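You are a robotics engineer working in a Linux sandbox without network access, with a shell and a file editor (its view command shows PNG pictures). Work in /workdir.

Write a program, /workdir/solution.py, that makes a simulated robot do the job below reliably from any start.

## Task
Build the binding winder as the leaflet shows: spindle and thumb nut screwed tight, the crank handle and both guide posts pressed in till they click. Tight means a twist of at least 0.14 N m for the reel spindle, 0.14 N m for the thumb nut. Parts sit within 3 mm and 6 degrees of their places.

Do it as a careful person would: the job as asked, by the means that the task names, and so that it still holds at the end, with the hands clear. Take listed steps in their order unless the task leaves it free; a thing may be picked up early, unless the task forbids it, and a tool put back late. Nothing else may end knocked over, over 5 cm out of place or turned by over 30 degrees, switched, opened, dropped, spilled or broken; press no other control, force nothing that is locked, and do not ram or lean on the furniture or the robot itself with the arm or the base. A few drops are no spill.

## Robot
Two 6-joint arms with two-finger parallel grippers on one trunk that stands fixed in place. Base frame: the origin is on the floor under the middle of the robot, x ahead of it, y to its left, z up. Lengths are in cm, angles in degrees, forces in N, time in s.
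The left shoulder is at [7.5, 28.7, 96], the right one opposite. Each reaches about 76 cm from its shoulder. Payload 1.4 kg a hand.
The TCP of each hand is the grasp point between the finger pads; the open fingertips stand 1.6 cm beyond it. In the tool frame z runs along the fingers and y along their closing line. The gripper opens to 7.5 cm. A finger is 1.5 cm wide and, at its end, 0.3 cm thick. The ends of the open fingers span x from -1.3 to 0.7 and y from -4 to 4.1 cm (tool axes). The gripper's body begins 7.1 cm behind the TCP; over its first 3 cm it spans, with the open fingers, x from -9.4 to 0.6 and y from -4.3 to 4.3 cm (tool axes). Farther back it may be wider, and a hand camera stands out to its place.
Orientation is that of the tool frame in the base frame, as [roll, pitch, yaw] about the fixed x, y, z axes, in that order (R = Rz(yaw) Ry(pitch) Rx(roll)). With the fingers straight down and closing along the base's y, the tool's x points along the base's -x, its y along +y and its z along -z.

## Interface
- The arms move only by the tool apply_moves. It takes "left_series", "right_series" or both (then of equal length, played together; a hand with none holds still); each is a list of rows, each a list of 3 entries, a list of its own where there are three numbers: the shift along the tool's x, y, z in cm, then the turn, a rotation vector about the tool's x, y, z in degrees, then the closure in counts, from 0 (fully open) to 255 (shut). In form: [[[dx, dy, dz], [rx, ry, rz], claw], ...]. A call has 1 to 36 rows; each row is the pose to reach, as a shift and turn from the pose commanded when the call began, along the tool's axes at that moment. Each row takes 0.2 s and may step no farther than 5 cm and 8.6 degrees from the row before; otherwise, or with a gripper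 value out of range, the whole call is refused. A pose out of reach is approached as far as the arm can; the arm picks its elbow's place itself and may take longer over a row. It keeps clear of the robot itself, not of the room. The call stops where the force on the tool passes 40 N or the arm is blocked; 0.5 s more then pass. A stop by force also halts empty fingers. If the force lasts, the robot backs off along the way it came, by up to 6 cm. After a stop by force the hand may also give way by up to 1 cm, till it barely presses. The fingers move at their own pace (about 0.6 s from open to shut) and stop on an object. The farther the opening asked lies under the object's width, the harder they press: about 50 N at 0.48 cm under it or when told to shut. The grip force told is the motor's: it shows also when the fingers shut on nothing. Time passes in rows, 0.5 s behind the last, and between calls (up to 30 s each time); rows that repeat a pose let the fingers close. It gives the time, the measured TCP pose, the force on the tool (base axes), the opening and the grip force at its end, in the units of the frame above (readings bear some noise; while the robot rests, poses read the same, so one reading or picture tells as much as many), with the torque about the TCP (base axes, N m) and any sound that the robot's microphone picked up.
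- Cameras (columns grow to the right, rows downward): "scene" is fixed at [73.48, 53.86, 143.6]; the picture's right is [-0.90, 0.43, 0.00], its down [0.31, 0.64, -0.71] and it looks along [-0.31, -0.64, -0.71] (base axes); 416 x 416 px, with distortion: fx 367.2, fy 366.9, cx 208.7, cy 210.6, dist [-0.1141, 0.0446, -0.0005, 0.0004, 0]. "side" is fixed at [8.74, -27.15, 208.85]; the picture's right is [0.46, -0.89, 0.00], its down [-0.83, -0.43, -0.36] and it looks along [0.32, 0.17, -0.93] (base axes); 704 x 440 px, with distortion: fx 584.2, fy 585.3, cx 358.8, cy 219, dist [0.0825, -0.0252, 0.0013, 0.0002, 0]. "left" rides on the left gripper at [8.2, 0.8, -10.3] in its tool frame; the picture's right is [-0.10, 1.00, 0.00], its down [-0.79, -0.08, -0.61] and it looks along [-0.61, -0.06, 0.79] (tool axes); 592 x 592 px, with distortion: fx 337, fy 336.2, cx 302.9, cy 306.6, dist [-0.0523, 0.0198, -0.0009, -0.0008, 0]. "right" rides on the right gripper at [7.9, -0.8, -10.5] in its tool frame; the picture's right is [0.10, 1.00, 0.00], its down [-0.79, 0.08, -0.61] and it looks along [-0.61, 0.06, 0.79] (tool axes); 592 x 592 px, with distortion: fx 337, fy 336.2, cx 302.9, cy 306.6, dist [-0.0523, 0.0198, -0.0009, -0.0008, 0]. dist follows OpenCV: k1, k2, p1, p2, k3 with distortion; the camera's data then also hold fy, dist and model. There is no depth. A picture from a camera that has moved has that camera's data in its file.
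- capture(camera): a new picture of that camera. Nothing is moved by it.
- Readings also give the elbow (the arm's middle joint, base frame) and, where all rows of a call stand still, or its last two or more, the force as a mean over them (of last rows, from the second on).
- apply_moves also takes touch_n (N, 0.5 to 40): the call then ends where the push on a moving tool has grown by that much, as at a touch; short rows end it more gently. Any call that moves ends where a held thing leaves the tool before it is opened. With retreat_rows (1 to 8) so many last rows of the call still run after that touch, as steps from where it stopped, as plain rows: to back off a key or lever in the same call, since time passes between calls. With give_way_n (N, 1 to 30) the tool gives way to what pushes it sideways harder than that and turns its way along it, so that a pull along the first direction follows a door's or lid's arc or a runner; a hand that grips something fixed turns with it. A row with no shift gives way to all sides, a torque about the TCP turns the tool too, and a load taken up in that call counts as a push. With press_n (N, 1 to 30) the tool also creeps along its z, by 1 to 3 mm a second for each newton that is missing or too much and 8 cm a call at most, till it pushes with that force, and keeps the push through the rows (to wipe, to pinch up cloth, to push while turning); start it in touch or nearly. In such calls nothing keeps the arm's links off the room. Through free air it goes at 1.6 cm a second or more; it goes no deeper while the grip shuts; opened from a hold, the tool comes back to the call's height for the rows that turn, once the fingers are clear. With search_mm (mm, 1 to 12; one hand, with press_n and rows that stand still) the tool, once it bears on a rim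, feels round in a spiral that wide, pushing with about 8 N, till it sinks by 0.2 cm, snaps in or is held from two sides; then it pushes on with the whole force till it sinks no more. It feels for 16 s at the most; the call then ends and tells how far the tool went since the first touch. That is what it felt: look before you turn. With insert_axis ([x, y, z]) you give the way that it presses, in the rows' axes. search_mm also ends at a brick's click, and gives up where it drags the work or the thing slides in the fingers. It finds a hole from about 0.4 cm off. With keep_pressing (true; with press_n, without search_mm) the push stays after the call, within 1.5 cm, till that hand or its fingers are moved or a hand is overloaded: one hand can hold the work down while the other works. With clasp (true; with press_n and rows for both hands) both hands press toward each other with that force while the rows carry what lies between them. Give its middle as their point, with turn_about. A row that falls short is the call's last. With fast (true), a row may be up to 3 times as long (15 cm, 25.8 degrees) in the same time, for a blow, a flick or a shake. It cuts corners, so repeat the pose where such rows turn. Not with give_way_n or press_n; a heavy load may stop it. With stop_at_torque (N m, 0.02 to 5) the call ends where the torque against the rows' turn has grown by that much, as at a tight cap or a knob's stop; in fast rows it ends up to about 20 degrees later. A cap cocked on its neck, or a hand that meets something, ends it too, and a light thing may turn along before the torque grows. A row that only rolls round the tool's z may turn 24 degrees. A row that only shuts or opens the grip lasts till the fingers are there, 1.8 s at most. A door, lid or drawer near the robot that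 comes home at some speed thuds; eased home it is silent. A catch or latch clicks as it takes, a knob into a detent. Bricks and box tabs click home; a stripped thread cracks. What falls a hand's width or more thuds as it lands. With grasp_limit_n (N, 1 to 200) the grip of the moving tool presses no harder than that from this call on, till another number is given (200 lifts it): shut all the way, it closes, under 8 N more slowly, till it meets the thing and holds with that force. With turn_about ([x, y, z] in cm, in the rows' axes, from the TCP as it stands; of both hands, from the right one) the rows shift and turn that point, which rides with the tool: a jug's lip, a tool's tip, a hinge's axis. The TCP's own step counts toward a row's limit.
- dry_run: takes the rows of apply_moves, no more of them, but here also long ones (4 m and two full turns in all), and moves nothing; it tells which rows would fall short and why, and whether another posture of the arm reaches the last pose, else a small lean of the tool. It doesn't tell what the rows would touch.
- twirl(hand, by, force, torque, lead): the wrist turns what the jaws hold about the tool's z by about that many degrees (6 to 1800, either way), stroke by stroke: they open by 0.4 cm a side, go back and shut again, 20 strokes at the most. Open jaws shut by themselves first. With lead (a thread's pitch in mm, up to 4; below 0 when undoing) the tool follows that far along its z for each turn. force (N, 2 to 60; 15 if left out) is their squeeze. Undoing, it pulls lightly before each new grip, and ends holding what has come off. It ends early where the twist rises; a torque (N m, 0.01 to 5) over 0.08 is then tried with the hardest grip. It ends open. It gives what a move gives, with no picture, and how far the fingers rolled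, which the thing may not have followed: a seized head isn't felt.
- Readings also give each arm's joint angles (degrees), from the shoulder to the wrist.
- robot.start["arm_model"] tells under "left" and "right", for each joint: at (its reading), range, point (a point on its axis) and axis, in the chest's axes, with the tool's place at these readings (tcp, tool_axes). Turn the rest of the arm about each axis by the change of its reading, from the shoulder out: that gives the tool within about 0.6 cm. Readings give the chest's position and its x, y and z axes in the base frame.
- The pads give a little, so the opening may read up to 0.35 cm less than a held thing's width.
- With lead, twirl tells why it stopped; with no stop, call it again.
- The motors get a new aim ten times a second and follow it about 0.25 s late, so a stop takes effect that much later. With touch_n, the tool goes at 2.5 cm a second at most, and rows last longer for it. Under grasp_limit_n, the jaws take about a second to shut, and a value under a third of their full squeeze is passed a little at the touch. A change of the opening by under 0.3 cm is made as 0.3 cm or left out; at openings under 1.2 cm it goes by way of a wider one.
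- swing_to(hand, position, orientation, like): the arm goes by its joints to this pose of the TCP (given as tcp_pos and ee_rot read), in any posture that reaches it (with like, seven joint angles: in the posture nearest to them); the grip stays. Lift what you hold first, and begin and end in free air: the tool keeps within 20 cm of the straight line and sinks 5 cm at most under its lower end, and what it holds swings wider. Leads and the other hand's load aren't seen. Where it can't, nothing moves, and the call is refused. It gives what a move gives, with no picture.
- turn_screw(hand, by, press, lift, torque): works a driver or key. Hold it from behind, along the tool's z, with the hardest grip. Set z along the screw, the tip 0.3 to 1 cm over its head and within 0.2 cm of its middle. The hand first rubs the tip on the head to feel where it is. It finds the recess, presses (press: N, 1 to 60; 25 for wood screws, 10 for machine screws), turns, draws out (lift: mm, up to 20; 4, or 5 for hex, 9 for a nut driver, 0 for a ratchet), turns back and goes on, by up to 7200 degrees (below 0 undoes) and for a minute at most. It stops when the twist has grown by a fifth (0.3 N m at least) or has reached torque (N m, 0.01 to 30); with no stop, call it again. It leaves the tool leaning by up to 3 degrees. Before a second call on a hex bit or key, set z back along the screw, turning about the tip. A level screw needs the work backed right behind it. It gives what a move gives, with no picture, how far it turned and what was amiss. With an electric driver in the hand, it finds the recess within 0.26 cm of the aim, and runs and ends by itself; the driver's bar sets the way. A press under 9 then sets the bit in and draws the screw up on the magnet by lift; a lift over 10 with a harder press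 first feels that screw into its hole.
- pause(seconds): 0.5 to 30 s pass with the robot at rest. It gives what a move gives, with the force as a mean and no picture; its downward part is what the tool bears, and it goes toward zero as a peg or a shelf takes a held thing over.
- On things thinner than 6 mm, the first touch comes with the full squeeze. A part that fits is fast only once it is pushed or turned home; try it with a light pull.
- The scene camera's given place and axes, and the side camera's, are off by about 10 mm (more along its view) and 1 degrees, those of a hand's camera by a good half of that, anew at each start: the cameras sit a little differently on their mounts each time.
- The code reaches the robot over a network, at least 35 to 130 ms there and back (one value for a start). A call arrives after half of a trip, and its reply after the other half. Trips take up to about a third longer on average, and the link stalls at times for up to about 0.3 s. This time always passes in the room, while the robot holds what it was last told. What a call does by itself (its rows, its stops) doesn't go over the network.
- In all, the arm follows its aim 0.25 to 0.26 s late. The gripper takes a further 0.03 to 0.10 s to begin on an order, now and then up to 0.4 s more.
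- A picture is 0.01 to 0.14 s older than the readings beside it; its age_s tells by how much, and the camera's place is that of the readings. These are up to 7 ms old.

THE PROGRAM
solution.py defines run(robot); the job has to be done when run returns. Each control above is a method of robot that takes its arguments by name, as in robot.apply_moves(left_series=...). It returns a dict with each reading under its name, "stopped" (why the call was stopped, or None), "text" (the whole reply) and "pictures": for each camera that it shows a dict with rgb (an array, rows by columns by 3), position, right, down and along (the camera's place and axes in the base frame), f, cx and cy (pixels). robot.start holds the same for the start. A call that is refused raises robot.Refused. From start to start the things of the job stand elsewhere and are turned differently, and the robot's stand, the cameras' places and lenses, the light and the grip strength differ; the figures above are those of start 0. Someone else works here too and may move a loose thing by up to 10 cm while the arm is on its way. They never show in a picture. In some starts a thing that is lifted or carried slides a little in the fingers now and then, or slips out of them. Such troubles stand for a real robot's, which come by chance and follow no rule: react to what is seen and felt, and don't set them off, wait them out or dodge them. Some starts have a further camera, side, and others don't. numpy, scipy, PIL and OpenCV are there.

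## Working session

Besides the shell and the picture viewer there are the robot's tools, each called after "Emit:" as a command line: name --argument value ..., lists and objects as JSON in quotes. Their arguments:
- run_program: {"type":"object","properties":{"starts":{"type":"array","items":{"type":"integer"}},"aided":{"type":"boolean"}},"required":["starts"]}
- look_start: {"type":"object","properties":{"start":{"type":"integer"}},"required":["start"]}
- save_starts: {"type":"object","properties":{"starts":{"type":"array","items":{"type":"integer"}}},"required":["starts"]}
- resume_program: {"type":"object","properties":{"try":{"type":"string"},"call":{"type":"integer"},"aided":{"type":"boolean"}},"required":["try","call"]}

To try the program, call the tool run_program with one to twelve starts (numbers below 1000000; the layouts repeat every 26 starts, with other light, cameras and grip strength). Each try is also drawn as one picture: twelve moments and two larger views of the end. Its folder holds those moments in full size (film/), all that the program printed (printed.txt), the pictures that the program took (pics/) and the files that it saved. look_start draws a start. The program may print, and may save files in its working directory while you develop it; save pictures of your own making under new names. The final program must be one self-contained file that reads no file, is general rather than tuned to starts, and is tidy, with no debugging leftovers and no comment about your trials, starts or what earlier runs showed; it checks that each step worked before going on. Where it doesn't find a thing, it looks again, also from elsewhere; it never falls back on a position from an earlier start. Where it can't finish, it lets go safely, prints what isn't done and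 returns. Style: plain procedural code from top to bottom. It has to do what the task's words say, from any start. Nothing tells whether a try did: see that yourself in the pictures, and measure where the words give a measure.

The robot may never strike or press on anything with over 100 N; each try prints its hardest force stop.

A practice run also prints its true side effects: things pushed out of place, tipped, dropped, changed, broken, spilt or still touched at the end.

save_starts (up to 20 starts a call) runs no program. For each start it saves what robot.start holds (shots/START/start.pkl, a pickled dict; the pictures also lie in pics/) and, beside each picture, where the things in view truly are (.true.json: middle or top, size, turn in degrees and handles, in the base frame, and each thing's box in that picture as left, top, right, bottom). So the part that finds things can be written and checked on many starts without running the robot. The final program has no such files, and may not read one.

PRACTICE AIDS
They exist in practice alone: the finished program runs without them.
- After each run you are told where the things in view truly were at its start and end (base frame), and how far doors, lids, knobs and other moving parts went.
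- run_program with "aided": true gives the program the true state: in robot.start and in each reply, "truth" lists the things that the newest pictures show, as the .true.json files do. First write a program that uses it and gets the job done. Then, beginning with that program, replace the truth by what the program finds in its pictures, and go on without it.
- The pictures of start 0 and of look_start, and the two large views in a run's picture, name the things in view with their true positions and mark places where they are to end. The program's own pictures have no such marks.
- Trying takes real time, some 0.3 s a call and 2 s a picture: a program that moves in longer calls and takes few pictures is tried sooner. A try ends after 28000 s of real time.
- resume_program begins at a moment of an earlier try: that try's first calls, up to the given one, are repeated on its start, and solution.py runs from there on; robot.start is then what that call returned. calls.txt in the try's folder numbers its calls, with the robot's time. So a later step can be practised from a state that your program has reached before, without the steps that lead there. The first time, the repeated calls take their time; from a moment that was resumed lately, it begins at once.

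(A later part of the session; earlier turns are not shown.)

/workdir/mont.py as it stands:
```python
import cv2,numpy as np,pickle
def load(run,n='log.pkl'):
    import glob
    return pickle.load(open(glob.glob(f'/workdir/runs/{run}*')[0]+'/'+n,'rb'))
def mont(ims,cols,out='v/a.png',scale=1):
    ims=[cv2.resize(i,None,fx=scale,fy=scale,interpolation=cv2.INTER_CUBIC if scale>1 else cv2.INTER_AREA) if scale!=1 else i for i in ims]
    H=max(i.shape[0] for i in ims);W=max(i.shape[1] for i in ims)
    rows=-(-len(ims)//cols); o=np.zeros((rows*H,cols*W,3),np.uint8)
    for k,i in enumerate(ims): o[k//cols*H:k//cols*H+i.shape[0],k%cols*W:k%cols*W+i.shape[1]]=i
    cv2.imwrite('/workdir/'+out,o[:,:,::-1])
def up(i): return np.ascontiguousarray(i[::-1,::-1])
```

```bash
cd /workdir && cat src/g_survey.py
```

```text
# ---------------------------------------------------------------- finding the things

def find_mat(views):
    """The middle of the blue mat, from pictures of any cameras."""
    x, y = np.meshgrid(np.arange(15, 100, .5), np.arange(-70, 70, .5), indexing="ij")
    votes = np.zeros(x.shape, np.float32)
    for view in views:
        pixels = project(view, np.stack([x, y, 0 * x + MAT_Z], -1))
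        colours = pick_pixels(view.smooth, pixels)
        pale = (colours.min(-1) > .75 * colours.max(-1)) & (colours.min(-1) > 90)
        votes += in_picture(view, pixels) * (is_blue(colours) - .5 * pale - .05)
    score = cv2.boxFilter(votes, -1, tuple(int(n) for n in 4 * MAT_HALF[::-1] + 1), normalize=False, borderType=cv2.BORDER_CONSTANT)
    if score.max() < 800:
        raise Trouble("the mat is not in view")
    best = np.unravel_index(score.argmax(), score.shape)
    return np.array([x[best], y[best]])


def survey(hand):
    """Looks over this hand's side of the mat from many postures."""
    views = []
    for ahead, aside, turn, pitch, distance in ((-9, 27, -25, 5, 30), (7, 29, 25, 25, 30), (9, 14, -35, 30, 28), (-11, 12, 40, -10, 27),
                                                (-2, 22, 0, 45, 34), (10, 2, 30, 35, 30), (-10, -2, -40, 10, 27), (3, -8, 0, 25, 32),
                                                (-13, 20, -70, 15, 27), (0, 8, 65, 15, 27)):
        point = np.array([world.mat[0] + ahead, world.mat[1] + SIDE[hand] * aside, MAT_Z])
        found = viewpoints(hand, point, distance, heading(point - shoulder(hand)) + SIDE[hand] * turn, pitch)
        if found:
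            travel(hand, found[0][1], 7.5)
            views.append(look(hand))
    return views


# For each thing: its colour, and which of its bodies have it.
LOOKS = {"base": ("wood", slice(2, 3)), "block": ("wood", slice(1)), "teal": ("teal", slice(2)), "cream": ("cream", slice(3)),
         "roll": ("pink", slice(1)), "spacer": ("red", slice(1)), "nut": ("brass", slice(2)), "spindle": ("black", slice(2)),
         "crank": ("black", slice(2, 4)), "post": ("steel", slice(3))}


def enough(name):
    """The share of its outline that must be found. Bare steel and black on black give few edges."""
    return {"spindle": .36, "crank": .55}.get(name, .5)


def core_of(name):
    """The vertices of the coloured part of a thing, and their middle."""
    points = np.unique(np.vstack([body.points for body in form_of(name).bodies[LOOKS[name.rstrip("12")][1]]]), axis=0)
    return points, (points.min(0) + points.max(0)) / 2


def colour_of(view, kind):
    """Where the picture shows that colour, once the mat has been given its usual blue."""
    sample = view.smooth[::4, ::4].reshape(-1, 3)
    blue = is_blue(sample)
    r, g, b = np.moveaxis(view.smooth * ([60, 85, 130] / np.median(sample[blue], axis=0) if blue.sum() > 50 else 1) + 1, -1, 0)
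    green, blue = g / r, b / r
    pixels = np.moveaxis(np.indices(r.shape)[::-1, ::8, ::8], 0, -1)
    on_mat = (np.abs(drop(view.T, rays(view, pixels)) - world.mat) < MAT_HALF - .5).all(1)
    on_mat = cv2.resize(on_mat.reshape(pixels.shape[:2]).astype(np.float32), r.shape[::-1])
    grey = (np.abs(green - 1.06) < .15) & (np.abs(blue - 1.15) < .3)
    return {"wood": (green > .7) & (green < .93) & (blue > .5) & (blue < green - .08), "teal": (green > 1.5) & (b < 1.25 * g),
            "cream": grey & (r > 175 - 65 * on_mat), "pink": (green > .42) & (green < .88) & (blue > green - .02), "red": (green < .48) & (blue < .55),
            "brass": (green > .62) & (green < 1.2) & (blue < np.where(r > 200, .66, .58) * green), "black": (blue < 1.55) & (blue > .75) & (green > .85) & (g < 72),
            "steel": grey & (r > 55) & (r < 140)}[kind]


def screen(view, name):
    """For each pixel: up to what height other things may hide this one there. It is huge on the hands and on things of like colour."""
    fronts = [(999, T, body) for hand, (S, gap) in view.hands.items() for T, body in hand_bodies(S, gap, hand != view.hand)]
    for other in set(world.things) - {name}:
        T, alike = place_of(other), LOOKS[other.rstrip("12")][0] == LOOKS[name.rstrip("12")][0]
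        fronts += [(999 if alike else carry(T, body.points)[:, 2].max(), T, body) for body in form_of(other).bodies]
    heights = np.zeros(view.rgb.shape[:2], np.float32)
    for height, T, body in sorted(fronts, key=lambda front: front[0]):
        points = carry(T, body.points)
        pixels = project(view, points[(points - view.T[:3, 3]) @ view.T[:3, 2] > 1])
        if len(pixels) > 2:
            cv2.fillConvexPoly(heights, cv2.convexHull(np.rint(pixels).astype(np.int32)), float(height))
    return cv2.dilate(heights, np.ones((5, 5), np.uint8))


def colour_masks(name, views):
    return [(view, np.dstack([colour_of(view, LOOKS[name.rstrip("12")][0]).astype(np.float32), screen(view, name)])) for view in views]


def votes_for(points, masks):
    """The share of the views in which each point shows the thing's colour, of those in which it would."""
    hits, seen = 0, .4
    for view, mask in masks:
        pixels = project(view, points)
        colour, hidden = np.moveaxis(pick_pixels(mask, pixels), -1, 0)
        weight = in_picture(view, pixels) * (hidden < 150) / (1 + (norm(points - view.T[:3, 3]) / 45) ** 4)
        hits, seen = hits + weight * colour, seen + weight * np.where(hidden < points[..., 2], 1, np.maximum(colour, .15))
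    return hits / seen


def best_patches(name, masks, ground):
    """Where on the table a patch of the thing's colour and size stands out best; for a box, also how it is turned."""
    box, size = form_of(name).box, np.ptp(core_of(name)[0], axis=0)
    grid = np.stack(np.meshgrid(np.arange(-19.8, 23, .33), np.arange(-47, 47, .33), indexing="ij"), -1) + world.mat
    reach = int(1.5 * size[0]) + 8
    cells = np.moveaxis(np.indices((2 * reach + 1,) * 2) - reach, 0, -1) * .33
    scores, yaws = [], []
    for lift in [box[2] - .2] if box else np.arange(.5, size.max() / 2 + 1.5, .8)[:5]:
        votes = votes_for(np.dstack([grid, ground[map_cells(grid)] + lift]), masks).astype(np.float32)
        for yaw in np.arange(-90, 90, 5.0) if box else [0]:
            outside = (np.abs(cells @ spin(2, yaw)[:2, :2]) - size[:2] / 2).max(-1) if box else norm(cells) - .4 * size[0]
            inner, rim = outside < 0, (outside > (.3 if box else .8)) & (outside < 2)
            scores.append(cv2.filter2D(votes, -1, (inner / inner.sum() - .8 * rim / rim.sum()).astype(np.float32)))
            yaws.append(yaw)
    score, patches = np.max(scores, axis=0) * np.where((np.abs(grid - world.mat) > MAT_HALF).any(-1), .6, 1), []
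    while len(patches) < 4 and score.max() > .12:
        k = np.unravel_index(score.argmax(), score.shape)
        patches.append(pose([*grid[k], MAT_Z], spin(2, yaws[np.argmax([s[k] for s in scores])])))
        score[norm(grid - grid[k]) < max(2.5, size.max() / 2)] = 0
    return patches


def border_distances(mask):
    """For each pixel of a colour mask: how far the border of its patches is, holes aside."""
    patches = binary_fill_holes(cv2.morphologyEx(mask[..., 0].astype(np.uint8), cv2.MORPH_OPEN, np.ones((3, 3), np.uint8))).astype(np.uint8)
    return np.dstack([sum(cv2.distanceTransform(side, cv2.DIST_L2, 3) for side in (patches, 1 - patches)), mask[..., 1]])


def silhouette_scores(points, borders, slack):
    """For sets of vertices: how near their outermost ones lie to the border of the colour (0 to 1)."""
    ways, score = circle(1, 0, count=14)[:, :2], 0
    for view, border in borders:
        pixels = project(view, points)
        tips = np.take_along_axis(pixels, (pixels @ ways.T).argmax(1)[..., None], 1)
        distance, hidden = np.moveaxis(pick_pixels(border, tips), -1, 0)
        miss = distance * norm(points.mean((0, 1)) - view.T[:3, 3]) / view.K[0, 0] / slack
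        score = score + np.where(in_picture(view, tips) & (hidden < points[..., 2].mean(1, keepdims=True) + 3), 1 / (1 + miss ** 2), .4).mean(1)
    return score / len(borders)


def shaft_scores(poses, borders):
    """How clearly a bar shows along the spindle's shaft at each of these poses (0 to 1)."""
    points, score = carry(poses, np.outer(np.arange(2.5, 10.6, .8), UP)), 0
    for view, border in borders:
        side = unit(np.cross(poses[:, None, :3, 2], points - view.T[:3, 3]))
        pixels = project(view, points + np.array([-1, -.3, .3, 1])[:, None, None, None] * side)
        a, b, c, d = pick_pixels(view.smooth, pixels)
        bar = np.minimum(norm(a - b), norm(d - c)) / (norm(a + d) / 2 + 60) * ~(is_blue(b) & is_blue(c))
        score = score + (bar.clip(0, .25) * 4 * in_picture(view, pixels).all(0) * (pick_pixels(border, pixels[1])[..., 1] < points[..., 2])).mean(1)
    return score / len(borders)


def resting_poses(name, spot, borders, ground, slants):
    """Poses near a spot in which the thing rests on something and fits the patches of its colour, the best first.

    Each slant is improved on its own; after every round the worse half drops out."""
    (core, middle), random = core_of(name), np.random.default_rng(0)
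    poses, size = pose(spot, slants), norm(core - middle).max()
    for spread in (1, 1, .7, .5, .35, .25, .15):
        steps = random.normal(0, [9, 9, 9, size / 4, size / 4, 0], (max(12, 600 // len(poses)), 6)) * spread
        steps[0], steps[:, :3] = 0, steps[:, :3] * (len(slants) > 2)
        trials = nudged(poses[:, None].repeat(len(steps), 1).reshape(-1, 4, 4), np.tile(steps, (len(poses), 1)))
        trials[:, 2, 3] += lifts(name, trials @ pose(-middle), ground)
        score = silhouette_scores(carry(trials, core - middle), borders, spread * (.3 + size / 8))
        score -= .08 * carry(trials, [form_of(name).weight - middle])[:, 0, 2]
        if name == "spindle":
            score += .6 * shaft_scores(trials @ pose(-middle), borders)
        score = score.reshape(len(poses), -1)
        order = np.argsort(-score.max(1))[:max(16, len(poses) // 2)]
        poses = trials.reshape(*score.shape, 4, 4)[order, score.argmax(1)[order]]
    distinct = [T for k, T in enumerate(poses) if not k or (poses[:k, :3, 2] @ T[:3, 2]).max() < .98]
    return [T @ pose(-middle) for T in distinct[:3]]


def flipped(name, T):
    middle = core_of(name)[1]
    return T @ pose(middle, spin(0, 180)) @ pose(-middle)


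def guesses(name, patch, masks, ground, upright):
    """Rough poses of a thing whose colour shows at a patch on the table: upright ones, or those at any slant."""
    if form_of(name).box:
        poses = [patch, patch @ pose(R=spin(2, 180))][:2 * upright]
        return sorted(poses, key=lambda T: -T[:3, 0] @ world.things[name][:3, 0])[:1] if name in world.things else poses
    near = nearest_views([view for view, _ in masks], patch[:3, 3], 6)
    borders = [(view, border_distances(mask)) for view, mask in masks if any(view is v for v in near)]
    slants = [spin(2, yaw) @ spin(1, slope) for slope in np.arange(14, 180, 14)
              for yaw in np.arange(0, 360, 14 / np.sin(np.radians(slope)))]
    if not borders:
        return []
    if upright:
        return resting_poses(name, patch[:3, 3], borders, ground, np.eye(3)[None])
    poses = resting_poses(name, patch[:3, 3], borders, ground, np.array(slants))
    poses = [sorted([T, flipped(name, T)], key=tilt) if name != "spindle" else [T] for T in poses]
    return [T for both in poses for T in both[:1 if name in ("spacer", "roll") else 2]]


def nearest_views(views, point, count):
    shown = [v for v in views if in_picture(v, project(v, point), 15) and not blocked(point[None], v.T[:3, 3], hand_bodies(*v.hands[v.hand], False), .3)[0]]
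    return sorted(shown, key=lambda v: norm(v.T[:3, 3] - point))[:count]


def middle_of(name, T):
    return carry(T, form_of(name).top / 2 * UP)


def resting_ground(name):
    return cv2.erode(table_heights(name), np.ones((3, 3), np.uint8))


def lifts(name, poses, ground):
    """By how much a thing at these poses must rise or sink to touch the ground."""
    points = carry(poses, form_of(name).rough)
    return (ground[map_cells(points)] - points[..., 2]).max(-1)


def at_rest(name, T):
    """The pose near T in which a thing's weight lies lowest, over the same spot."""
    middle, ground = carry(T, form_of(name).weight), resting_ground(name)
    for step in (3, .6):
        turns = step * (np.indices((15, 15, 1)).reshape(3, -1).T - [7, 7, 0])
        poses = pose(middle, rot(turns)) @ pose(-middle) @ T
        rise = lifts(name, poses, ground)
        T = poses[np.argmin(rise + .002 * norm(turns))]
    return shifted(T, lifts(name, T, ground) * UP)


def settle_fit(name, T, views, loose=1.0):
    """Fits a thing that rests somewhere near T. Returns its pose and the share of its outline that was found."""
    views, about = nearest_views(views, middle_of(name, T), 8), core_of(name)[1][2]
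    spread = np.array([.1, .1, 4 * loose, loose / 2, loose / 2, .03])
    if tilt(T) < 1:
        T, share = fit_nearby(name, T, views, spread, .72 * (name in world.things and form_of(name).box is not None))
    else:
        free, free_share = fit_pose(name, T, views, [12, 12, 12, .5, .5, .2 if len(views) > 1 else .08], about=about)
        for _ in range(2):
            T = at_rest(name, T)
            T, share = fit_pose(name, T, views, spread if tilt(T) < 1 else [1, 1, 12, .5, .5, .06], about=about)
        if free_share - .12 > share:
            T, share = free, free_share - .12
    if name == "cream":
        turns = T @ pose(R=spin(2, np.arange(0, 360, 1.5)))
        T, share = fit_pose(name, turns[np.argmax(socket_scores(turns, views))], views, spread, reaches=(3, 2, 2))
    return T, share


def socket_scores(turns, views):
    """How well the edges of the cream flange's socket show at each of these poses."""
    score = np.zeros(len(turns))
    rims = [(circle(r, z, *SOCKET[:2], 24), r) for r, z, _, _ in SHAPES["socket"].rims]
    local = np.vstack([ring for ring, _ in rims])
    ways = np.vstack([np.cross(UP, ring - SOCKET) / r for ring, r in rims])
    for view in views:
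        pixels = project(view, carry(turns, local))
        normals = unit(project(view, carry(turns, local + .05 * ways)) - pixels)[..., ::-1] * [1, -1]
        shown = in_picture(view, pixels) & (pick_pixels(screen(view, "cream"), pixels) < turns[0, 2, 3] + 1.5)
        sharp = np.minimum(contrast(view, pixels, normals), .12)
        score += (shown * (sharp - sharp[shown].mean())).sum(1) / norm(view.T[:3, 3] - turns[0, :3, 3]) if shown.any() else 0
    return score


def search(name, views):
    """The pose at which the views show a thing best, and its share; no pose if they don't show it."""
    if name.startswith("post") and "block" in world.things:
        taken = [world.things[other][:3, 3] for other in ("post1", "post2") if other != name and other in world.things]
        starts = [T for T in world.things["block"] @ pose(BLOCK_SEATS) if all(norm(T[:3, 3] - p) > 1 for p in taken)]
        T, share = max((settle_fit(name, T, views, .2) for T in starts), key=lambda fit: fit[1])
        if share > .5:
            return T, share
    best, most = None, enough(name) - .05
    masks, ground = colour_masks(name, views), resting_ground(name)
    for patch in best_patches(name, masks, ground):
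        for upright in (True, False):
            for T in guesses(name, patch, masks, ground, upright) if most < .72 else ():
                T, share = settle_fit(name, T, views)
                share *= min(1, exposure(name, T, nearest_views(views, middle_of(name, T), 4)) / .7)
                if name == "spindle":
                    share *= min(1, .4 + votes_for(carry(T, circle(1.2, .9)), masks).mean())
                note("guess", name, T[:3, 3], tilt(T), share)
                if share > most:
                    best, most = T, share + .02
        if most > max(enough(name) + .1, .52):
            break
    note("find_in", name, most - .02, view=views)
    return best, most - .02


def find_in(name, views):
    """Finds a thing in the views. Tells whether it did."""
    T = search(name, views)[0]
    if T is not None:
        moved_to(name, T)
    return T is not None


def look_all_over():
    views = []
    for hand in HANDS:
        if world.arm[hand].held is None:
            views += survey(hand)
            park(hand)
    return views


def free_hands(point):
    """The empty hands, the one nearer to the point first."""
    return sorted((hand for hand in HANDS if world.arm[hand].held is None), key=lambda hand: norm(shoulder(hand) - point))


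def look_closely(name):
    """A near view of a thing; two from different sides if it does not stand upright."""
    T = world.things[name]
    points = carry(T, np.outer([.1, .5, .9], form_of(name).top * UP))
    for hand in free_hands(points[1]):
        views = []
        for turn in (0,) if tilt(T) < 1 else (-35, 35):
            views += look_at(hand, points, [name], heading(points[1] - shoulder(hand)) + turn, 15, 26 if name == "base" else 19)
        if views:
            return views
    return []


def look_around(point):
    views = []
    for hand in free_hands(point):
        for turn in (-35, 35):
            views += look_at(hand, [*point[:2], MAT_Z + 1], [], heading(point - shoulder(hand)) + turn, 10, 30)
        park(hand)
    return views


def refind(name, views):
    """Finds a thing anew in near views of the place where it was. Returns how far from there it is, and its share."""
    T = world.things[name]
    starts = [T, flipped(name, T)] if name == "crank" and tilt(T) > 30 else [T]
    found, share = max((settle_fit(name, start, views) for start in starts), key=lambda fit: fit[1])
    note("confirm", name, share, gap_between(found, T), view=views)
    if share < .62:
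        other, other_share = search(name, views)
        if other is not None and other_share > share + .02:
            found, share = other, other_share
    if share > enough(name) - .05:
        moved_to(name, found)
    return norm(middle_of(name, found) - middle_of(name, T)), share


def find(name):
    """Makes sure where a thing is. If it isn't where it was, the search goes round that place and then all over the mat."""
    misses = 0
    for _ in range(7):
        views = look_closely(name) if name in world.things else []
        moved, share = refind(name, views) if views else (0, 0)
        if moved < 3 and share > enough(name) - .05 * (misses > 0):
            return
        if moved < 3 or share < enough(name) - .05:
            misses += 1
            if misses > 3:
                break
            world.unseen = 6
            views += look_around(world.things[name][:3, 3]) if misses == 1 and name in world.things else look_all_over()
            world.unseen = 0
            find_in(name, views)
    raise Trouble("the " + name + " is not to be found")
```

```bash
cd /workdir && cat src/i_act.py src/j_fit_on.py
```

```text
# ---------------------------------------------------------------- picking and putting down

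def holder(name):
    return next((hand for hand in HANDS if world.arm[hand].held == name), None)


def approach(name, hand, grasp, hold):
    """Brings the open fingers near a grasp, which is given in the part's frame, and checks there that the part is still in place."""
    world.arm[hand].hold, world.trying = hold, (hand, world.things[name] @ grasp)
    park(OTHER[hand])
    travel(hand, joints_for(hand, above(hand, world.things[name] @ grasp, hold.opening))[0], hold.opening)
    view = look(hand)
    T, share = fit_pose(name, world.things[name], [view], [.3, .3, .5, .08, .08, .03])
    note("approach", name, share, view.located, gap_between(T, world.things[name]), view=view)
    if share < (.23 if world.doubted == name else .32) and exposure(name, T, [view]) > .15:
        world.doubted = name
        raise Trouble("the " + name + " is no longer where it was")
    return T


def shut_on(name, hand, hold, force):
    set_fingers(hand, 0, force, 4)
    gap = world.arm[hand].gap
    if not -.4 < gap - hold.width < .25:
        note("badgap", name, gap)
        raise Trouble("the fingers did not get the " + name)


def seated_grip(grip, hold):
    """A part's pose in the tool frame, once the closing fingers have centred it."""
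    point, axis = carry(grip, hold.height * UP), grip[:3, 2]
    level = unit(axis * [1, 0, 1]) if hold.across else axis
    return shifted(turned(grip, point, np.degrees(np.cross(axis, level))), (0, -point[1], 0))


def sight_held(hand, views):
    """Measures how the part lies in the hand. It may have slid between the fingers, a little or all along its length."""
    arm = world.arm[hand]
    name, height = arm.held, carry(inv(arm.grip), PAD)[2]
    pivot, axis = carry(arm.grip, height * UP), arm.grip[:3, 2]
    spread = [2.5, 3, 2.5, .3, .15, .3] if name == "crank" else [1, 3, 1, .3, .15, .3]

    def fit(start):
        grip, share = fit_pose(name, start, views, spread, hand, about=carry(inv(start), PAD)[2])
        return grip, share * min(1, 1.3 * shown(grip) / max(shown(arm.grip), .01))

    def shown(grip):
        return sum(exposure(name, view.hands[hand][0] @ grip, [view]) for view in views)

    grip, share = fit(arm.grip)
    near = np.arange(-1.2, 1.3, .15), np.arange(-1.2, 1.3, .15), np.arange(-24, 25, 3.0)
    far = np.arange(height - form_of(name).top, height, .25), np.arange(-.6, .7, .3), np.arange(-90, 91, 5.0)
    for ranges, step, content, doubt in ((near, .15, .85, 1), (far, .3, max(enough(name), .45), .13)):
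        along, across, turn = (a.ravel() for a in np.meshgrid(*ranges))
        slid = pose(pivot, spin(1, turn)) @ pose(np.outer(along, axis) + np.outer(across, np.cross(axis, [0, 1, 0])) - pivot) @ arm.grip
        scores = edge_scores(name, arm.grip, slid, views, step, hand) if share < content else None
        for _ in range(0 if scores is None else 4):
            k = scores.argmax()
            other, other_share = fit(slid[k])
            moved = gap_between(other, arm.grip)
            other_share -= min(doubt, .04 + (.1 * norm(carry(other, height * UP) - pivot) + .004 * norm(moved[:3])) / len(views) ** 2)
            if other_share > share:
                grip, share = other, other_share
            scores[(np.hypot(along - along[k], across - across[k]) < 2.4 * step) & (np.abs(turn - turn[k]) < 47 * step)] = 0
    note("sight", name, 0.0, share, gap_between(grip, arm.grip), arm.gap, view=views)
    arm.grip = grip


def pick(name, plan):
    hand, arm = plan.hand, world.arm[plan.hand]
    note("plan", name, hand, plan.hold.pitch, plan.hold.height, plan.hold.opening, plan.final, plan.cost)
    T = approach(name, hand, plan.pick, plan.hold)
    grasp = T @ plan.pick
    glide(hand, shifted(grasp, .25 * way_off(grasp)), .5)
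    world.clicked.discard(name)
    tries = home_in(hand, grasp, carry(grasp, PAD), .15, height_tolerance=.1)
    note("at", name, tries, gap_between(tool(hand), grasp))
    shut_on(name, hand, plan.hold, 200 if name in PRESSED else 45)
    arm.held, arm.grip = name, seated_grip(inv(tool(hand)) @ T, plan.hold)
    arm.lag[-1], arm.lag_spread[-1], arm.lag_spread[:, -1] = LAG_MEAN[-1], 0, np.diag(LAG_SPREAD ** 2)[-1]
    try:
        rise(hand)
    except Trouble:
        set_fingers(hand, plan.hold.opening, 200)
        arm.held = None
        raise
    sight_held(hand, [look(hand)])


def tool_for(hand, goal, near):
    """The tool pose that has the held part at goal, turned about the part's axis to be like the pose near."""
    T = goal @ inv(world.arm[hand].grip)
    M = goal[:3, :3].T @ near[:3, :3] @ T[:3, :3].T @ goal[:3, :3]
    return turned(T, goal[:3, 3], goal[:3, 2] * np.degrees(np.arctan2(M[1, 0] - M[0, 1], M[0, 0] + M[1, 1])))


def let_go(hand):
    arm = world.arm[hand]
    if arm.held:
        world.things[arm.held], arm.held = place_of(arm.held), None
    set_fingers(hand, arm.hold.opening, 200)
    rise(hand)


def put_down(hand, stops):
    """Sets the held part down at the best of the stops."""
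    arm = world.arm[hand]
    name, anywhere = arm.held, free_spots(arm.held, relief())
    for spots, short in ((stops, .3), (anywhere, .3), (anywhere, 1.0)):
        choice = plan_place(hand, [(shifted(T, short * UP), *more) for T, *more in spots])
        if choice:
            break
    else:
        raise Trouble("no place to put the " + name + " down")
    goal, near = shifted(choice[0], -short * UP), choice[1]
    world.trying = hand, near
    travel(hand, joints_for(hand, above(hand, near, arm.gap))[0])
    sight_held(hand, [look(hand)])
    glide(hand, shifted(tool_for(hand, goal, near), (short - .35) * UP), .4)
    miss = middle_of(name, place_of(name)) - middle_of(name, goal)
    note("down", name, short, gap_between(tool(hand), tool_for(hand, goal, near)))
    let_go(hand)
    world.things[name] = shifted(goal, miss * [1, 1, 0])


def empty_hands(keep=None):
    for hand, arm in world.arm.items():
        if arm.held not in (None, keep):
            put_down(hand, [])


def fetch(name):
    """Gets a part into a hand with a grip that suits its place. Returns the hand, where to let go, and the tool's pose there."""
    for _ in range(5):
        stops = []
        if not holder(name):
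            plan = plan_move(name, goals_for(name))
            if not np.isfinite(plan.cost):
                raise Trouble("no grip reaches both the " + name + " and its place")
            pick(name, plan)
            stops = [] if plan.final else plan.stops
        hand = holder(name)
        choice = None if stops else plan_place(hand, goals_for(name))
        if choice:
            return hand, *choice
        put_down(hand, stops)
        find(name)
    raise Trouble("no good grip on the " + name)


def bring_out(name):
    """Moves a part to an open place on the mat if the steps before its own would shut it in."""
    empty_hands()
    if name in world.things and plan_ahead(name):
        find(name)
        plan = plan_ahead(name)
        if plan:
            pick(name, plan)
            put_down(plan.hand, plan.stops)
            find(name)


# ---------------------------------------------------------------- fitting a part onto its place

def offset(name):
    """How far a part is from its seat: sideways, in height and in tilt."""
    T, seat = place_of(name), seat_of(name)
    return norm(T[:2, 3] - seat[:2, 3]), T[2, 3] - seat[2, 3], tilt(T)


def is_on(name, height, width=.3):
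    aside, over, slant = offset(name)
    return aside < width and -.4 < over < height and slant < 6


def follow_socket(views):
    """Refines where the socket is by its own edges; the flange turns at a touch."""
    angles = np.arange(-30, 30.1, .75)
    turns = world.things["cream"] @ pose(R=spin(2, angles))
    views = [view for view in views if view.T[2, 3] > turns[0, 2, 3] + 5]
    scores = edge_scores("socket", world.things["cream"], turns, views, .06) * (1 - np.abs(angles) / 120)
    T, share = fit_pose("socket", turns[scores.argmax()], views, [.01, .01, .01, .2, .2, .05], reaches=(3, 2, 2))
    note("carrier socket", share, angles[scores.argmax()], gap_between(T, turns[scores.argmax()])[3:])
    if share > .35:
        world.things["cream"] = T


def follow_seat(name, views):
    """Refines where the base is, and on it the part that carries this one."""
    T, share = fit_nearby("base", world.things["base"], views, [.01, .01, 1.5, .3, .3, .01], .8)
    note("base", share, gap_between(T, world.things["base"]), [v.located for v in views])
    if share > .45:
        moved_to("base", T)
    elif exposure("base", T, views) > .3:
        find_in("base", views)
    carrier = STEPS[name].on
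    if carrier != "base":
        T, share = fit_pose(carrier, world.things[carrier], views, [.01, .01, .01, .06, .06, .01], reaches=(4, 3, 2, 2))
        note("carrier", carrier, share, gap_between(T, world.things[carrier]))
        world.things[carrier] = T
    if name == "crank":
        follow_socket(views)


def inspect(name):
    """Looks at a part's place from both sides and finds the part on it, at whatever height. Tells whether it is there."""
    seat, views = seat_of(name), []
    points = carry(seat, np.outer([0, .5, 1], form_of(name).top * UP))
    for hand in free_hands(seat[:3, 3]):
        views += look_at(hand, points, [name, "spindle"], heading(seat[:3, 3] - shoulder(hand)), 30, 21)
    world.things[name] = seat
    follow_seat(name, views)
    seat, best, most = seat_of(name), None, .4
    for height in np.arange(0, STEPS[name].meets + .3, .35):
        T, share = fit_pose(name, shifted(seat, height * UP), views, [1, 1, .01, .06, .06, .3])
        if share > most:
            best, most = T, share + .03
        if most > .75 and height > 1:
            break
    world.things[name] = shifted(seat, (MAT_Z - seat[2, 3]) * UP) if best is None else best
    if name == "cream" and best is not None:
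        world.things[name] = settle_fit(name, best, views, .2)[0]
    note("inspect", name, most - .03, np.array(offset(name)), view=views)
    return best is not None


def lower(hand, seat, height, near, speed):
    """Takes the held part along the seat's axis to a height over the seat."""
    start = tool_for(hand, shifted(seat, offset(world.arm[hand].held)[1] * UP), near)
    poses = line(start, tool_for(hand, shifted(seat, height * UP), near))
    return drive(hand, paced(hand, joint_path(hand, poses), speed))


def stir(hand, seat, height, near, radius):
    """Circles the held part about the seat's axis, turning it to and fro while it bears down lightly."""
    phase = np.linspace(0, 4 * np.pi, 31)
    reach = radius * np.minimum(1, np.minimum(phase, phase[::-1]) / np.pi)
    circling = pose(np.column_stack([reach * np.cos(phase), reach * np.sin(phase), 0 * phase]))
    for angle in (5, 2, 0):
        poses = circling @ around(tool_for(hand, shifted(seat, height * UP), near), seat[:3, 3], angle * np.sin(.5 * phase))
        if joints_for(hand, poses)[1].min() > 0:
            break
    return drive(hand, joint_path(hand, poses), push=-1.8 * UP)


def watch(name, hand, near, end):
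    """Brings the other hand's camera beside the held part, clear of the way that part will go."""
    seat, T = seat_of(name), tool(hand)
    heights = np.linspace(end, STEPS[name].meets + HOVER, 5)
    claimed = joints_for(hand, np.array([tool_for(hand, shifted(seat, h * UP), near) for h in heights]))[0]
    points = carry(place_of(name), np.outer([0, -1, world.arm[hand].hold.height], UP))
    azimuth = heading(np.cross(T[:3, 1], UP)) + np.array([85, -85])
    return look_at(OTHER[hand], points, [name, "spindle", "base"], azimuth, 35, 17, claimed)


def pass_rim(name, hand, near, rim, end, watched):
    """Lowers the held part past a rim, feeling round for the opening if it catches. Tells whether it got past."""
    seat, deep = seat_of(name), max(rim - .6, end - .05)
    lower(hand, seat, deep, near, .25)
    for radius in (.1, None) if name == "crank" else (.1, .2, .3, None):
        if watched and rim - deep < .59:
            sight_held(hand, [glance(hand), look(OTHER[hand])])
        note("rim", name, rim, radius, np.array(offset(name)), world.arm[hand].force)
        if offset(name)[1] < (rim + deep) / 2:
            return True
        if radius:
            stir(hand, seat, rim - .25, near, radius)
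    return False


def slide_on(name, hand, goal, near):
    """Lines the held part up over its place by two cameras, and lowers it till it is where it may be let go."""
    step, end = STEPS[name], goal[2, 3] - seat_of(name)[2, 3]
    world.trying = hand, near
    park(OTHER[hand])
    travel(hand, joints_for(hand, tool_for(hand, shifted(seat_of(name), (step.meets + HOVER) * UP), near))[0])
    sight_held(hand, [look(hand)])
    glide(hand, tool_for(hand, shifted(seat_of(name), (step.meets + .9) * UP), near), .4)
    for attempt in range(5):
        views = [look(hand)]
        views += watch(name, hand, near, end)
        sight_held(hand, views)
        follow_seat(name, views)
        mouth = shifted(seat_of(name), step.meets * UP + (attempt > 1) * circle(.12, 0, count=3)[attempt % 3])
        tries = home_in(hand, tool_for(hand, mouth, near), mouth[:3, 3], .05, .35)
        note("home", name, tries, np.array(offset(name)))
        if all(pass_rim(name, hand, near, rim, end, len(views) > 1) for rim in step.rims if rim > end):
            if offset(name)[1] > end + .15:
                lower(hand, seat_of(name), end + .05, near, .5)
            return
        lower(hand, seat_of(name), step.meets + .9, near, .4)
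    raise Trouble("the " + name + " does not go on")


def press_home(name, hand):
    """Pushes the held part straight down in ever firmer pulses till it clicks."""
    arm, pulse = world.arm[hand], np.r_[np.linspace(.15, 1, 7), 1, 1, 1, np.linspace(.8, 0, 5)]
    for force in (17, 23, 30):
        q, arm.lead = arm.q, np.zeros(6)
        pushing = np.outer(force * pulse, push_terms(hand, q, seat_of(name)[:3, 3])[:, 2])
        send(hand, q + lag_terms(hand, q, arm.lead) @ arm.lag - pushing, arm.opening)
        note("press", name, force, world.clicked, np.array(offset(name)))
        if name in world.clicked or world.halted or offset(name)[0] > .6:
            break
    if name == "crank":
        axis = world.things["spindle"][:3, 3]
        world.things["cream"] = around(world.things["cream"], axis, heading(place_of(name)[:3, 3] - axis) - heading(seat_of(name)[:3, 3] - axis))
```

```bash
cd /workdir && cat src/k_screw.py src/l_main.py; cat ed.py; ls runs | tail -15
```

```text
# ---------------------------------------------------------------- turning and screwing

PITCH = .125
THREAD_TURNS = 6
TIGHT = .14


def around(T, axis, angles):
    """The pose T turned about the upright line through a point."""
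    return pose(axis, spin(2, angles)) @ pose(-np.asarray(axis)) @ T


def turn_about(stroke, start, end, speed, push=None):
    """Swings the tool about the stroke's axis, between two angles counted from where the stroke begins."""
    poses = around(stroke.tool, stroke.axis, np.linspace(start, end, int(abs(end - start) / 4) + 2))
    if not drive(stroke.hand, paced(stroke.hand, joint_path(stroke.hand, poses), speed), push=push):
        raise Trouble("the " + stroke.hand + " hand was stopped in a turn")


def twist(stroke):
    """The torque (N m) against a clockwise turn about the stroke's axis, with the joints' friction in it."""
    lever = (tool(stroke.hand)[:3, 3] - stroke.axis) / 100
    return world.reply[stroke.hand + "_ft_torque"][2] + np.cross(lever, world.arm[stroke.hand].force)[2]


def begin_strokes(name, by, widest=False):
    """Puts open fingers round a part such that they can turn it, clockwise if by is negative."""
    stroke = plan_strokes(name, abs(by), widest)
    stroke.tool = around(stroke.tool, world.things[name][:3, 3], -min(stroke.by, by) * (by > 0))
    stroke.axis = world.things["spindle" if name == "crank" else name][:3, 3]
    note("strokes", name, stroke.hand, stroke.hold.pitch, stroke.hold.width, stroke.by, by)
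    approach(name, stroke.hand, inv(world.things[name]) @ stroke.tool, stroke.hold)
    glide(stroke.hand, stroke.tool, .6)
    return stroke


def take_hold(name, stroke, force):
    home_in(stroke.hand, stroke.tool, carry(stroke.tool, PAD), .15, height_tolerance=.15)
    shut_on(name, stroke.hand, stroke.hold, force)


def turn_part(name, by, force, speed):
    """Turns a part stroke by stroke, with a grip so light that the fingers slip once the part is fast."""
    stroke = begin_strokes(name, by)
    by = np.clip(by, -stroke.by, stroke.by) if name == "crank" else by
    count = int(np.ceil(abs(by) / stroke.by))
    for k in range(count):
        if k:
            turn_about(stroke, by / count, 0, 3.5)
        take_hold(name, stroke, force)
        turn_about(stroke, 0, by / count, speed, -UP * (name in THREADED))
        note("stroke", name, by / count, twist(stroke))
        set_fingers(stroke.hand, stroke.hold.opening, 200)
        sunk = np.clip(-by / count / 360 * PITCH, 0, max(offset(name)[1], 0)) * (name in THREADED)
        stroke.tool, world.things[name] = shifted(stroke.tool, -sunk * UP), shifted(world.things[name], -sunk * UP)
    for turning in {"cream", name} if name in ("cream", "crank") else ():
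        world.things[turning] = around(world.things[turning], stroke.axis, by)
    rise(stroke.hand)


def tighten(name):
    """Turns a part on in small steps with a firm grip. Tells whether the twist got well past what is asked.

    The same steps with open fingers first show how much of the reading is the arm's own friction."""
    stroke = begin_strokes(name, -24, widest=True)
    angles, idle, felt = -np.arange(0, min(stroke.by, 24) + 1, 4), [], [0]
    for start, end in zip(angles, angles[1:]):
        turn_about(stroke, start, end, .6)
        idle.append(twist(stroke))
    turn_about(stroke, angles[-1], 0, 1.5)
    take_hold(name, stroke, 200)
    for start, end, friction in zip(angles, angles[1:], idle):
        turn_about(stroke, start, end, .6, -UP)
        felt.append(twist(stroke) - friction)
        note("firm", name, end, friction, felt[-1])
        tight = felt[-1] > TIGHT + .12 or min(felt[-2:]) > TIGHT + .02
        if tight:
            break
    let_go(stroke.hand)
    return tight


def screw_tight(name):
    """Runs a part down its thread and tightens it."""
    for _ in range(6):
        turn_part(name, -360 * np.clip(offset(name)[1] / PITCH, .15, THREAD_TURNS) - 55, 30 if name == "spindle" else 12, 2.2)
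        if not inspect(name):
            raise Trouble("the " + name + " has left its thread")
        if is_on(name, .2) and tighten(name) and inspect(name) and is_on(name, .2):
            return
    raise Trouble("the " + name + " does not get tight")


def turn_socket(handle):
    """Turns the cream flange, by its hub or by the crank, till the socket points along the base as in the leaflet."""
    for _ in range(4):
        miss = wrap(heading(world.things["base"][:3, 0]) - heading((seat_of("crank") - world.things["spindle"])[:3, 3]))
        note("socket", miss)
        if abs(miss) < 3.5:
            return
        turn_part(handle, miss, 18, 1.5 if handle == "cream" else .5)
        if not inspect(handle):
            raise Trouble("the " + handle + " has left its place")
    raise Trouble("the socket does not stay in line")


# ---------------------------------------------------------------- the job

def is_fitted(name):
    if name in PRESSED:
        return name in world.clicked and is_on(name, .4, 1.0)
    return is_on(name, STEPS[name].rests + .22)


def locate(name):
    """Finds a part, whether it is on its place already or loose."""
    near_seat = name in world.things and offset(name)[0] < 2.5
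    if not (near_seat and inspect(name)):
        find(name)


def do_step(name):
    """Carries out one step of the leaflet, from wherever its part is now."""
    empty_hands(name)
    if not holder(name):
        locate(name)
    if holder(name) or not is_fitted(name):
        hand, goal, near = fetch(name)
        slide_on(name, hand, goal, near)
        if name in PRESSED:
            press_home(name, hand)
        world.things[name], world.arm[hand].held = place_of(name), None
        set_fingers(hand, world.arm[hand].hold.opening, 200)
        if route_blocked_by_watcher(hand):
            park(OTHER[hand])
        world.things[name] = shifted(seat_of(name), STEPS[name].rests * UP)
        rise(hand)
        if not (inspect(name) and is_fitted(name)):
            raise Trouble("the " + name + " does not sit in its place")
    if name in THREADED:
        screw_tight(name)
    if name in ("cream", "crank"):
        turn_socket(name)
    yaw = heading(world.things[name][:3, 0]) - heading(seat_of(name)[:3, 0]) if name == "cream" else 0
    world.things[name] = seat_of(name) @ pose(R=spin(2, yaw))


def route_blocked_by_watcher(hand):
    arm = world.arm[hand]
    way = joints_for(hand, line(tool(hand), above(hand, tool(hand), arm.gap)))[0]
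    return apart(hand, arm_skin(hand, way)).min() < 5.5


def works(action, *arguments):
    """Tells whether an action went through; if not, the mishap is kept in mind."""
    try:
        action(*arguments)
        return True
    except (Trouble, world.robot.Refused) as trouble:
        note("TROUBLE", arguments[0] if arguments else "", str(trouble))
        world.upset = str(trouble)
        return False


def come_free(hand):
    """Lifts a hand off its work, and measures anew what it holds."""
    arm = world.arm[hand]
    rest(hand)
    if arm.held in world.clicked or not arm.held and arm.opening == 0:
        let_go(hand)
    else:
        rise(hand)
    if arm.held:
        sight_held(hand, [look(hand)])


def back_off():
    """After a mishap: frees the hands, shuns the pose that was being tried, and looks whether the base or the block has moved."""
    if world.trying:
        world.arm[world.trying[0]].shunned.append(world.trying[1])
    world.unseen, world.trying = 0, None
    for hand in HANDS:
        if not is_parked(hand):
            works(come_free, hand)
    for hand in 2 * HANDS:
        if not world.arm[hand].held:
            works(park, hand)
    if "block" in world.things and "base" in world.things:
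        find("base")
        views = look_closely("block")
        if views:
            refind("block", views)
    world.upset = None


def persist(action, name, tries):
    """Tries an action again after each mishap. Tells whether it worked."""
    return any((not world.upset or works(back_off)) and works(action, name) for _ in range(tries))


def find_everything(_):
    world.unseen = 12.2
    for hand in HANDS:
        park(hand)
    views = look_all_over()
    note("survey", view=views)
    for name in ("base", "block", "post1", "post2", "teal", "cream", "roll", "spacer", "nut", "spindle", "crank"):
        find_in(name, views)
    if "base" not in world.things or "block" not in world.things:
        raise Trouble("the base or the post block is not in view")
    world.unseen = 0


def clear_hands(_):
    empty_hands()
    for hand in HANDS:
        park(hand)


def build():
    while world.to_do:
        name = world.to_do[0]
        checkpoint(name)
        for later in world.to_do[1:] if name in ("spindle", "teal", "cream") else ():
            persist(bring_out, later, 3)
        if not persist(do_step, name, 7):
            return
        note("DONE", name)
        world.to_do.pop(0)


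def run(robot):
    wake(robot)
    world.things, world.clicked, world.to_do = {}, set(), list(STEPS)
    world.upset = world.trying = world.doubted = None
    world.mat = find_mat([make_view(picture) for picture in robot.start["pictures"].values()])
    if persist(find_everything, None, 2):
        build()
    reason = world.upset
    persist(clear_hands, None, 3)
    print("Not done: " + ", ".join(world.to_do) + " (" + reason + ")" if world.to_do else "The winder is built.")
def sub(f,a,b,n=1):
    f='/workdir/src/'+f if '/' not in f and not f.startswith('x_') else f
    s=open(f).read(); assert a in s,(f,a); open(f,'w').write(s.replace(a,b,n))
def between(f,a,b,new):
    f='/workdir/src/'+f if '/' not in f and not f.startswith('x_') else f
    s=open(f).read(); i=s.index(a); j=s.index(b,i) if b else len(s); open(f,'w').write(s[:i]+new+s[j:])
028_start6
028_start8
028_start9
029_start0
029_start14
029_start18
029_start20
029_start21
029_start22
029_start23
029_start24
029_start25
029_start29
029_start31
029_start43
```

```bash
cd /workdir && cat lg.py | head -80; python3 lg.py 029_0 t 225 275
```

```text
import re,cv2,glob,sys,pickle,os,numpy as np,core as c
from mont import mont
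np.set_printoptions(precision=2, suppress=True, linewidth=170)
c.note=lambda *a,**k:None
W=c.world
NM={'winder base':'base','post block':'block','reel spindle':'spindle','spacer ring':'spacer','teal reel flange':'teal','pink binding roll':'roll','cream reel flange':'cream','thumb nut':'nut','crank handle':'crank','guide post':'post'}
def rd(run):
    if '_' in run and 'start' not in run: run=run.replace('_','_start')+'/'
    d=sorted(glob.glob(f'/workdir/runs/{run}*' if run[-1]!='/' else f'/workdir/runs/{run}'))[-1]; L=pickle.load(open(d+'/log.pkl','rb')); W.mat=L['mat']; W.unseen=0; W.arm=L['arm']; W.things=L['things']; L['dir']=d; W.dir=d
    fs=sorted((f for f in glob.glob(d+'/pics/*.png') if '/000_' not in f),key=lambda f:int(os.path.basename(f).split('_')[0])); ks=[k for k,cl in enumerate(L['calls'],L['call0']+1) if cl['name']=='capture']
    if len(fs)!=len(ks): print('pics',len(fs),len(ks))
    W.files=dict(zip(ks,fs))
    return L
def full(v):
    if v.rgb is None:
        v.rgb=cv2.imread(W.files[v.call])[:,:,::-1].copy(); v.smooth=cv2.GaussianBlur(v.rgb.astype(np.float32),(0,0),1.0)
    return v
def at(e):
    for a in e['arm'].values(): a.__dict__.setdefault('shunned',[])
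    W.arm=e['arm']; W.things=dict(e['things']); return [full(v) for v in e['views']]
def tru(t,n):
    return [(*x['centre'],x['yaw'],x['tilt']) for x in t or [] if NM.get(x['name'])==n.rstrip('12')]
def drawn(v,names,centre=None,half=None,size=600):
    if centre is None: m=np.array([296,296.]); r=296
    else: m=c.project(v,centre); r=half*v.K[0,0]/c.norm(centre-v.T[:3,3])
    s=size/2/r; M=np.array([[-s,0,size/2+s*m[0]],[0,-s,size/2+s*m[1]]]); o=cv2.warpAffine(v.rgb,M,(size,size),flags=cv2.INTER_CUBIC if s>1 else cv2.INTER_AREA)
    for n in names:
        T=W.things[n]
        for h,a in W.arm.items():
            if a.held==n: T=v.hands[h][0]@a.grip
        for p in c.visible_edges(v,n,T)[1]: cv2.circle(o,tuple(np.rint((M@[*p,1])*16).astype(int).tolist()),12,(0,255,0),-1,cv2.LINE_AA,4)
    return o
def name_in(e): return next((x for x in e['text'].split() if x in e['things']),None)
def pics(L,calls,cols=4,half=None,size=400,draw=True):
    ims=[]; seen=set()
    for e in L['log'][::-1]:
        if e['call'] in calls and e['views']:
            n=name_in(e)
            for v in at(e)[::-1]:
                if v.call in seen: continue
                seen.add(v.call)
                o=drawn(v,list(W.things) if draw else [],None if not half else c.middle_of(n,W.things[n]),half,size); cv2.putText(o,f"{v.call} {e['text'][:24]}",(4,14),0,.5,(255,255,0),1); ims.append(o)
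    mont(ims[::-1],cols)
def text(L,a,b,skip=(),only=None):
    for e in L['log']:
        w=e['text'].split()[0]
        if a<=e['call']<=b and w not in skip and (not only or w in only):
            n=name_in(e); t=tru(e['truth'],n) if n else []
            print(e['call'],re.sub(r'(?<![0-9])0\.','.',' '.join(e['text'].split())[:130].replace('[ ','[').replace(' ]',']')),*(['T(%.1f %.1f %.1f %d %d)'%x for x in t] if w not in('plan','at','base','carrier') else []))
if __name__=='__main__':
    L=rd(sys.argv[1]); m=sys.argv[2]
    if m=='t': text(L,int(sys.argv[3]),int(sys.argv[4]),*( [(),sys.argv[5][1:].split(',')] if len(sys.argv)>5 and sys.argv[5][0]=='+' else [sys.argv[5].split(',')] if len(sys.argv)>5 else []))
    if m=='p': pics(L,[int(x) for x in sys.argv[3].split(',')],int(sys.argv[4]),float(sys.argv[5]) or None,int(sys.argv[6]),len(sys.argv)<8)
    if m=='r':
        ims=[]
        for k in sys.argv[3].split(','):
            f=W.files[int(k)]; s=int(sys.argv[5]); o=cv2.resize(cv2.imread(f)[::-1,::-1,::-1],(s,s),interpolation=cv2.INTER_AREA); cv2.putText(o,k,(4,14),0,.5,(255,255,0),1); ims.append(o)
        mont(ims,int(sys.argv[4]))
    if m=='c':
        last=None
        for k,cl in enumerate(L['calls'],L['call0']+1):
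            r=cl['reply']
            if int(sys.argv[3])<=k<=int(sys.argv[4]):
                h=(cl['hand'] or [cl['kw'].get('hand')])[0]
                print(k,cl['name'][:5],h and h[0],r.get('clock'),r.get(f'{h}_tcp_pos',''),r.get(f'{h}_finger_gap',''),r.get('stopped') or '',r.get('heard',''),*[tru(r.get('truth'),n) for n in sys.argv[5:]])
225 base .91 [-. . -.25 -.05 -.04 .] [np.True_, np.True_]
225 inspect spindle .73 [.06 .07 .42] T(56.6 -7.8 83.1 -139 0)
225 DONE spindle T(56.6 -7.8 83.1 -139 0)
227 confirm spacer .98 [-.01 -.01 -. -.01 . .] T(41.7 9.8 74.7 157 0)
227 plan spacer right 52.50 .97 5.60 True .58
230 approach spacer .96 True [.02 -.05 . .04 .01 -.02] T(41.7 9.8 74.7 157 0)
232 at spacer 1 [-.07 -.22 -.38 .08 .02 -.03]
235 sight spacer .00 .78 [-.07 2.67 .09 -.22 -.09 .46] 3.88 T(41.9 9.8 77.5 157 0)
237 sight spacer .00 .94 [.14 -.06 -.2 -.05 -.01 .06] 3.88 T(56.3 -8.0 92.0 146 3)
241 sight spacer .00 .73 [-.22 -.09 .32 .36 -.09 -.54] 3.88 T(56.1 -8.0 90.6 146 3)
241 base .92 [. . .07 -.01 .02 -.] [np.True_, np.True_]
241 carrier spindle .67 [. . . .04 -.02 .]
244 home spacer 3 [.07 10.51 .36] T(56.7 -7.7 90.1 146 3)
245 rim spacer 10.05 .10 [.19 9.47 .17] [-.5 -.9 2.6] T(56.8 -7.8 89.1 146 3)
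246 rim spacer 8.85 .10 [.01 8.48 .41] [.2 -1.4 4.7] T(56.7 -7.7 88.1 146 3)
253 base .50 [. -. 1.85 1.38 .34 .] [np.True_, np.True_]
253 carrier spindle .33 [. . . .01 -.04 -.]
253 inspect spacer .64 [.03 .17 .19] T(58.5 -7.4 79.5 58 0)
253 DONE spacer T(58.5 -7.4 79.5 58 0)
255 confirm teal .69 [-. -.02 -.01 -.02 -.03 -.01] T(59.2 19.8 75.1 157 0)
255 plan teal left 52.50 1.30 4.70 True .55
258 approach teal .73 True [-.11 -.27 -. .01 -.01 .01] T(59.2 19.8 75.1 157 0)
260 at teal 1 [.01 -.03 -.05 .04 .03 .03]
263 sight teal .00 .79 [.12 .05 -.16 -.02 -.09 -.03] 3.00 T(59.2 19.8 77.5 157 0)
265 sight teal .00 .71 [-.04 .03 .06 -.01 -. .01] 3.00 T(58.3 -8.0 92.7 128 1)
269 sight teal .00 .87 [.01 .06 -.01 -.02 -. .04] 3.00 T(58.4 -7.1 90.3 128 0)
269 base .93 [. . 1.42 .23 .05 .] [np.True_, np.True_]
269 carrier spindle .86 [-. . -. .04 .03 .]
273 home teal 4 [.08 9.7 .9] T(58.6 -7.4 90.3 128 1)
274 rim teal 9.15 .10 [.06 8.55 .25] [.7 -.6 1.6] T(58.7 -7.4 89.2 128 0)
275 rim teal 7.95 .10 [.07 7.76 .26] [-.1 .9 2.7] T(58.7 -7.4 88.5 128 0)
```

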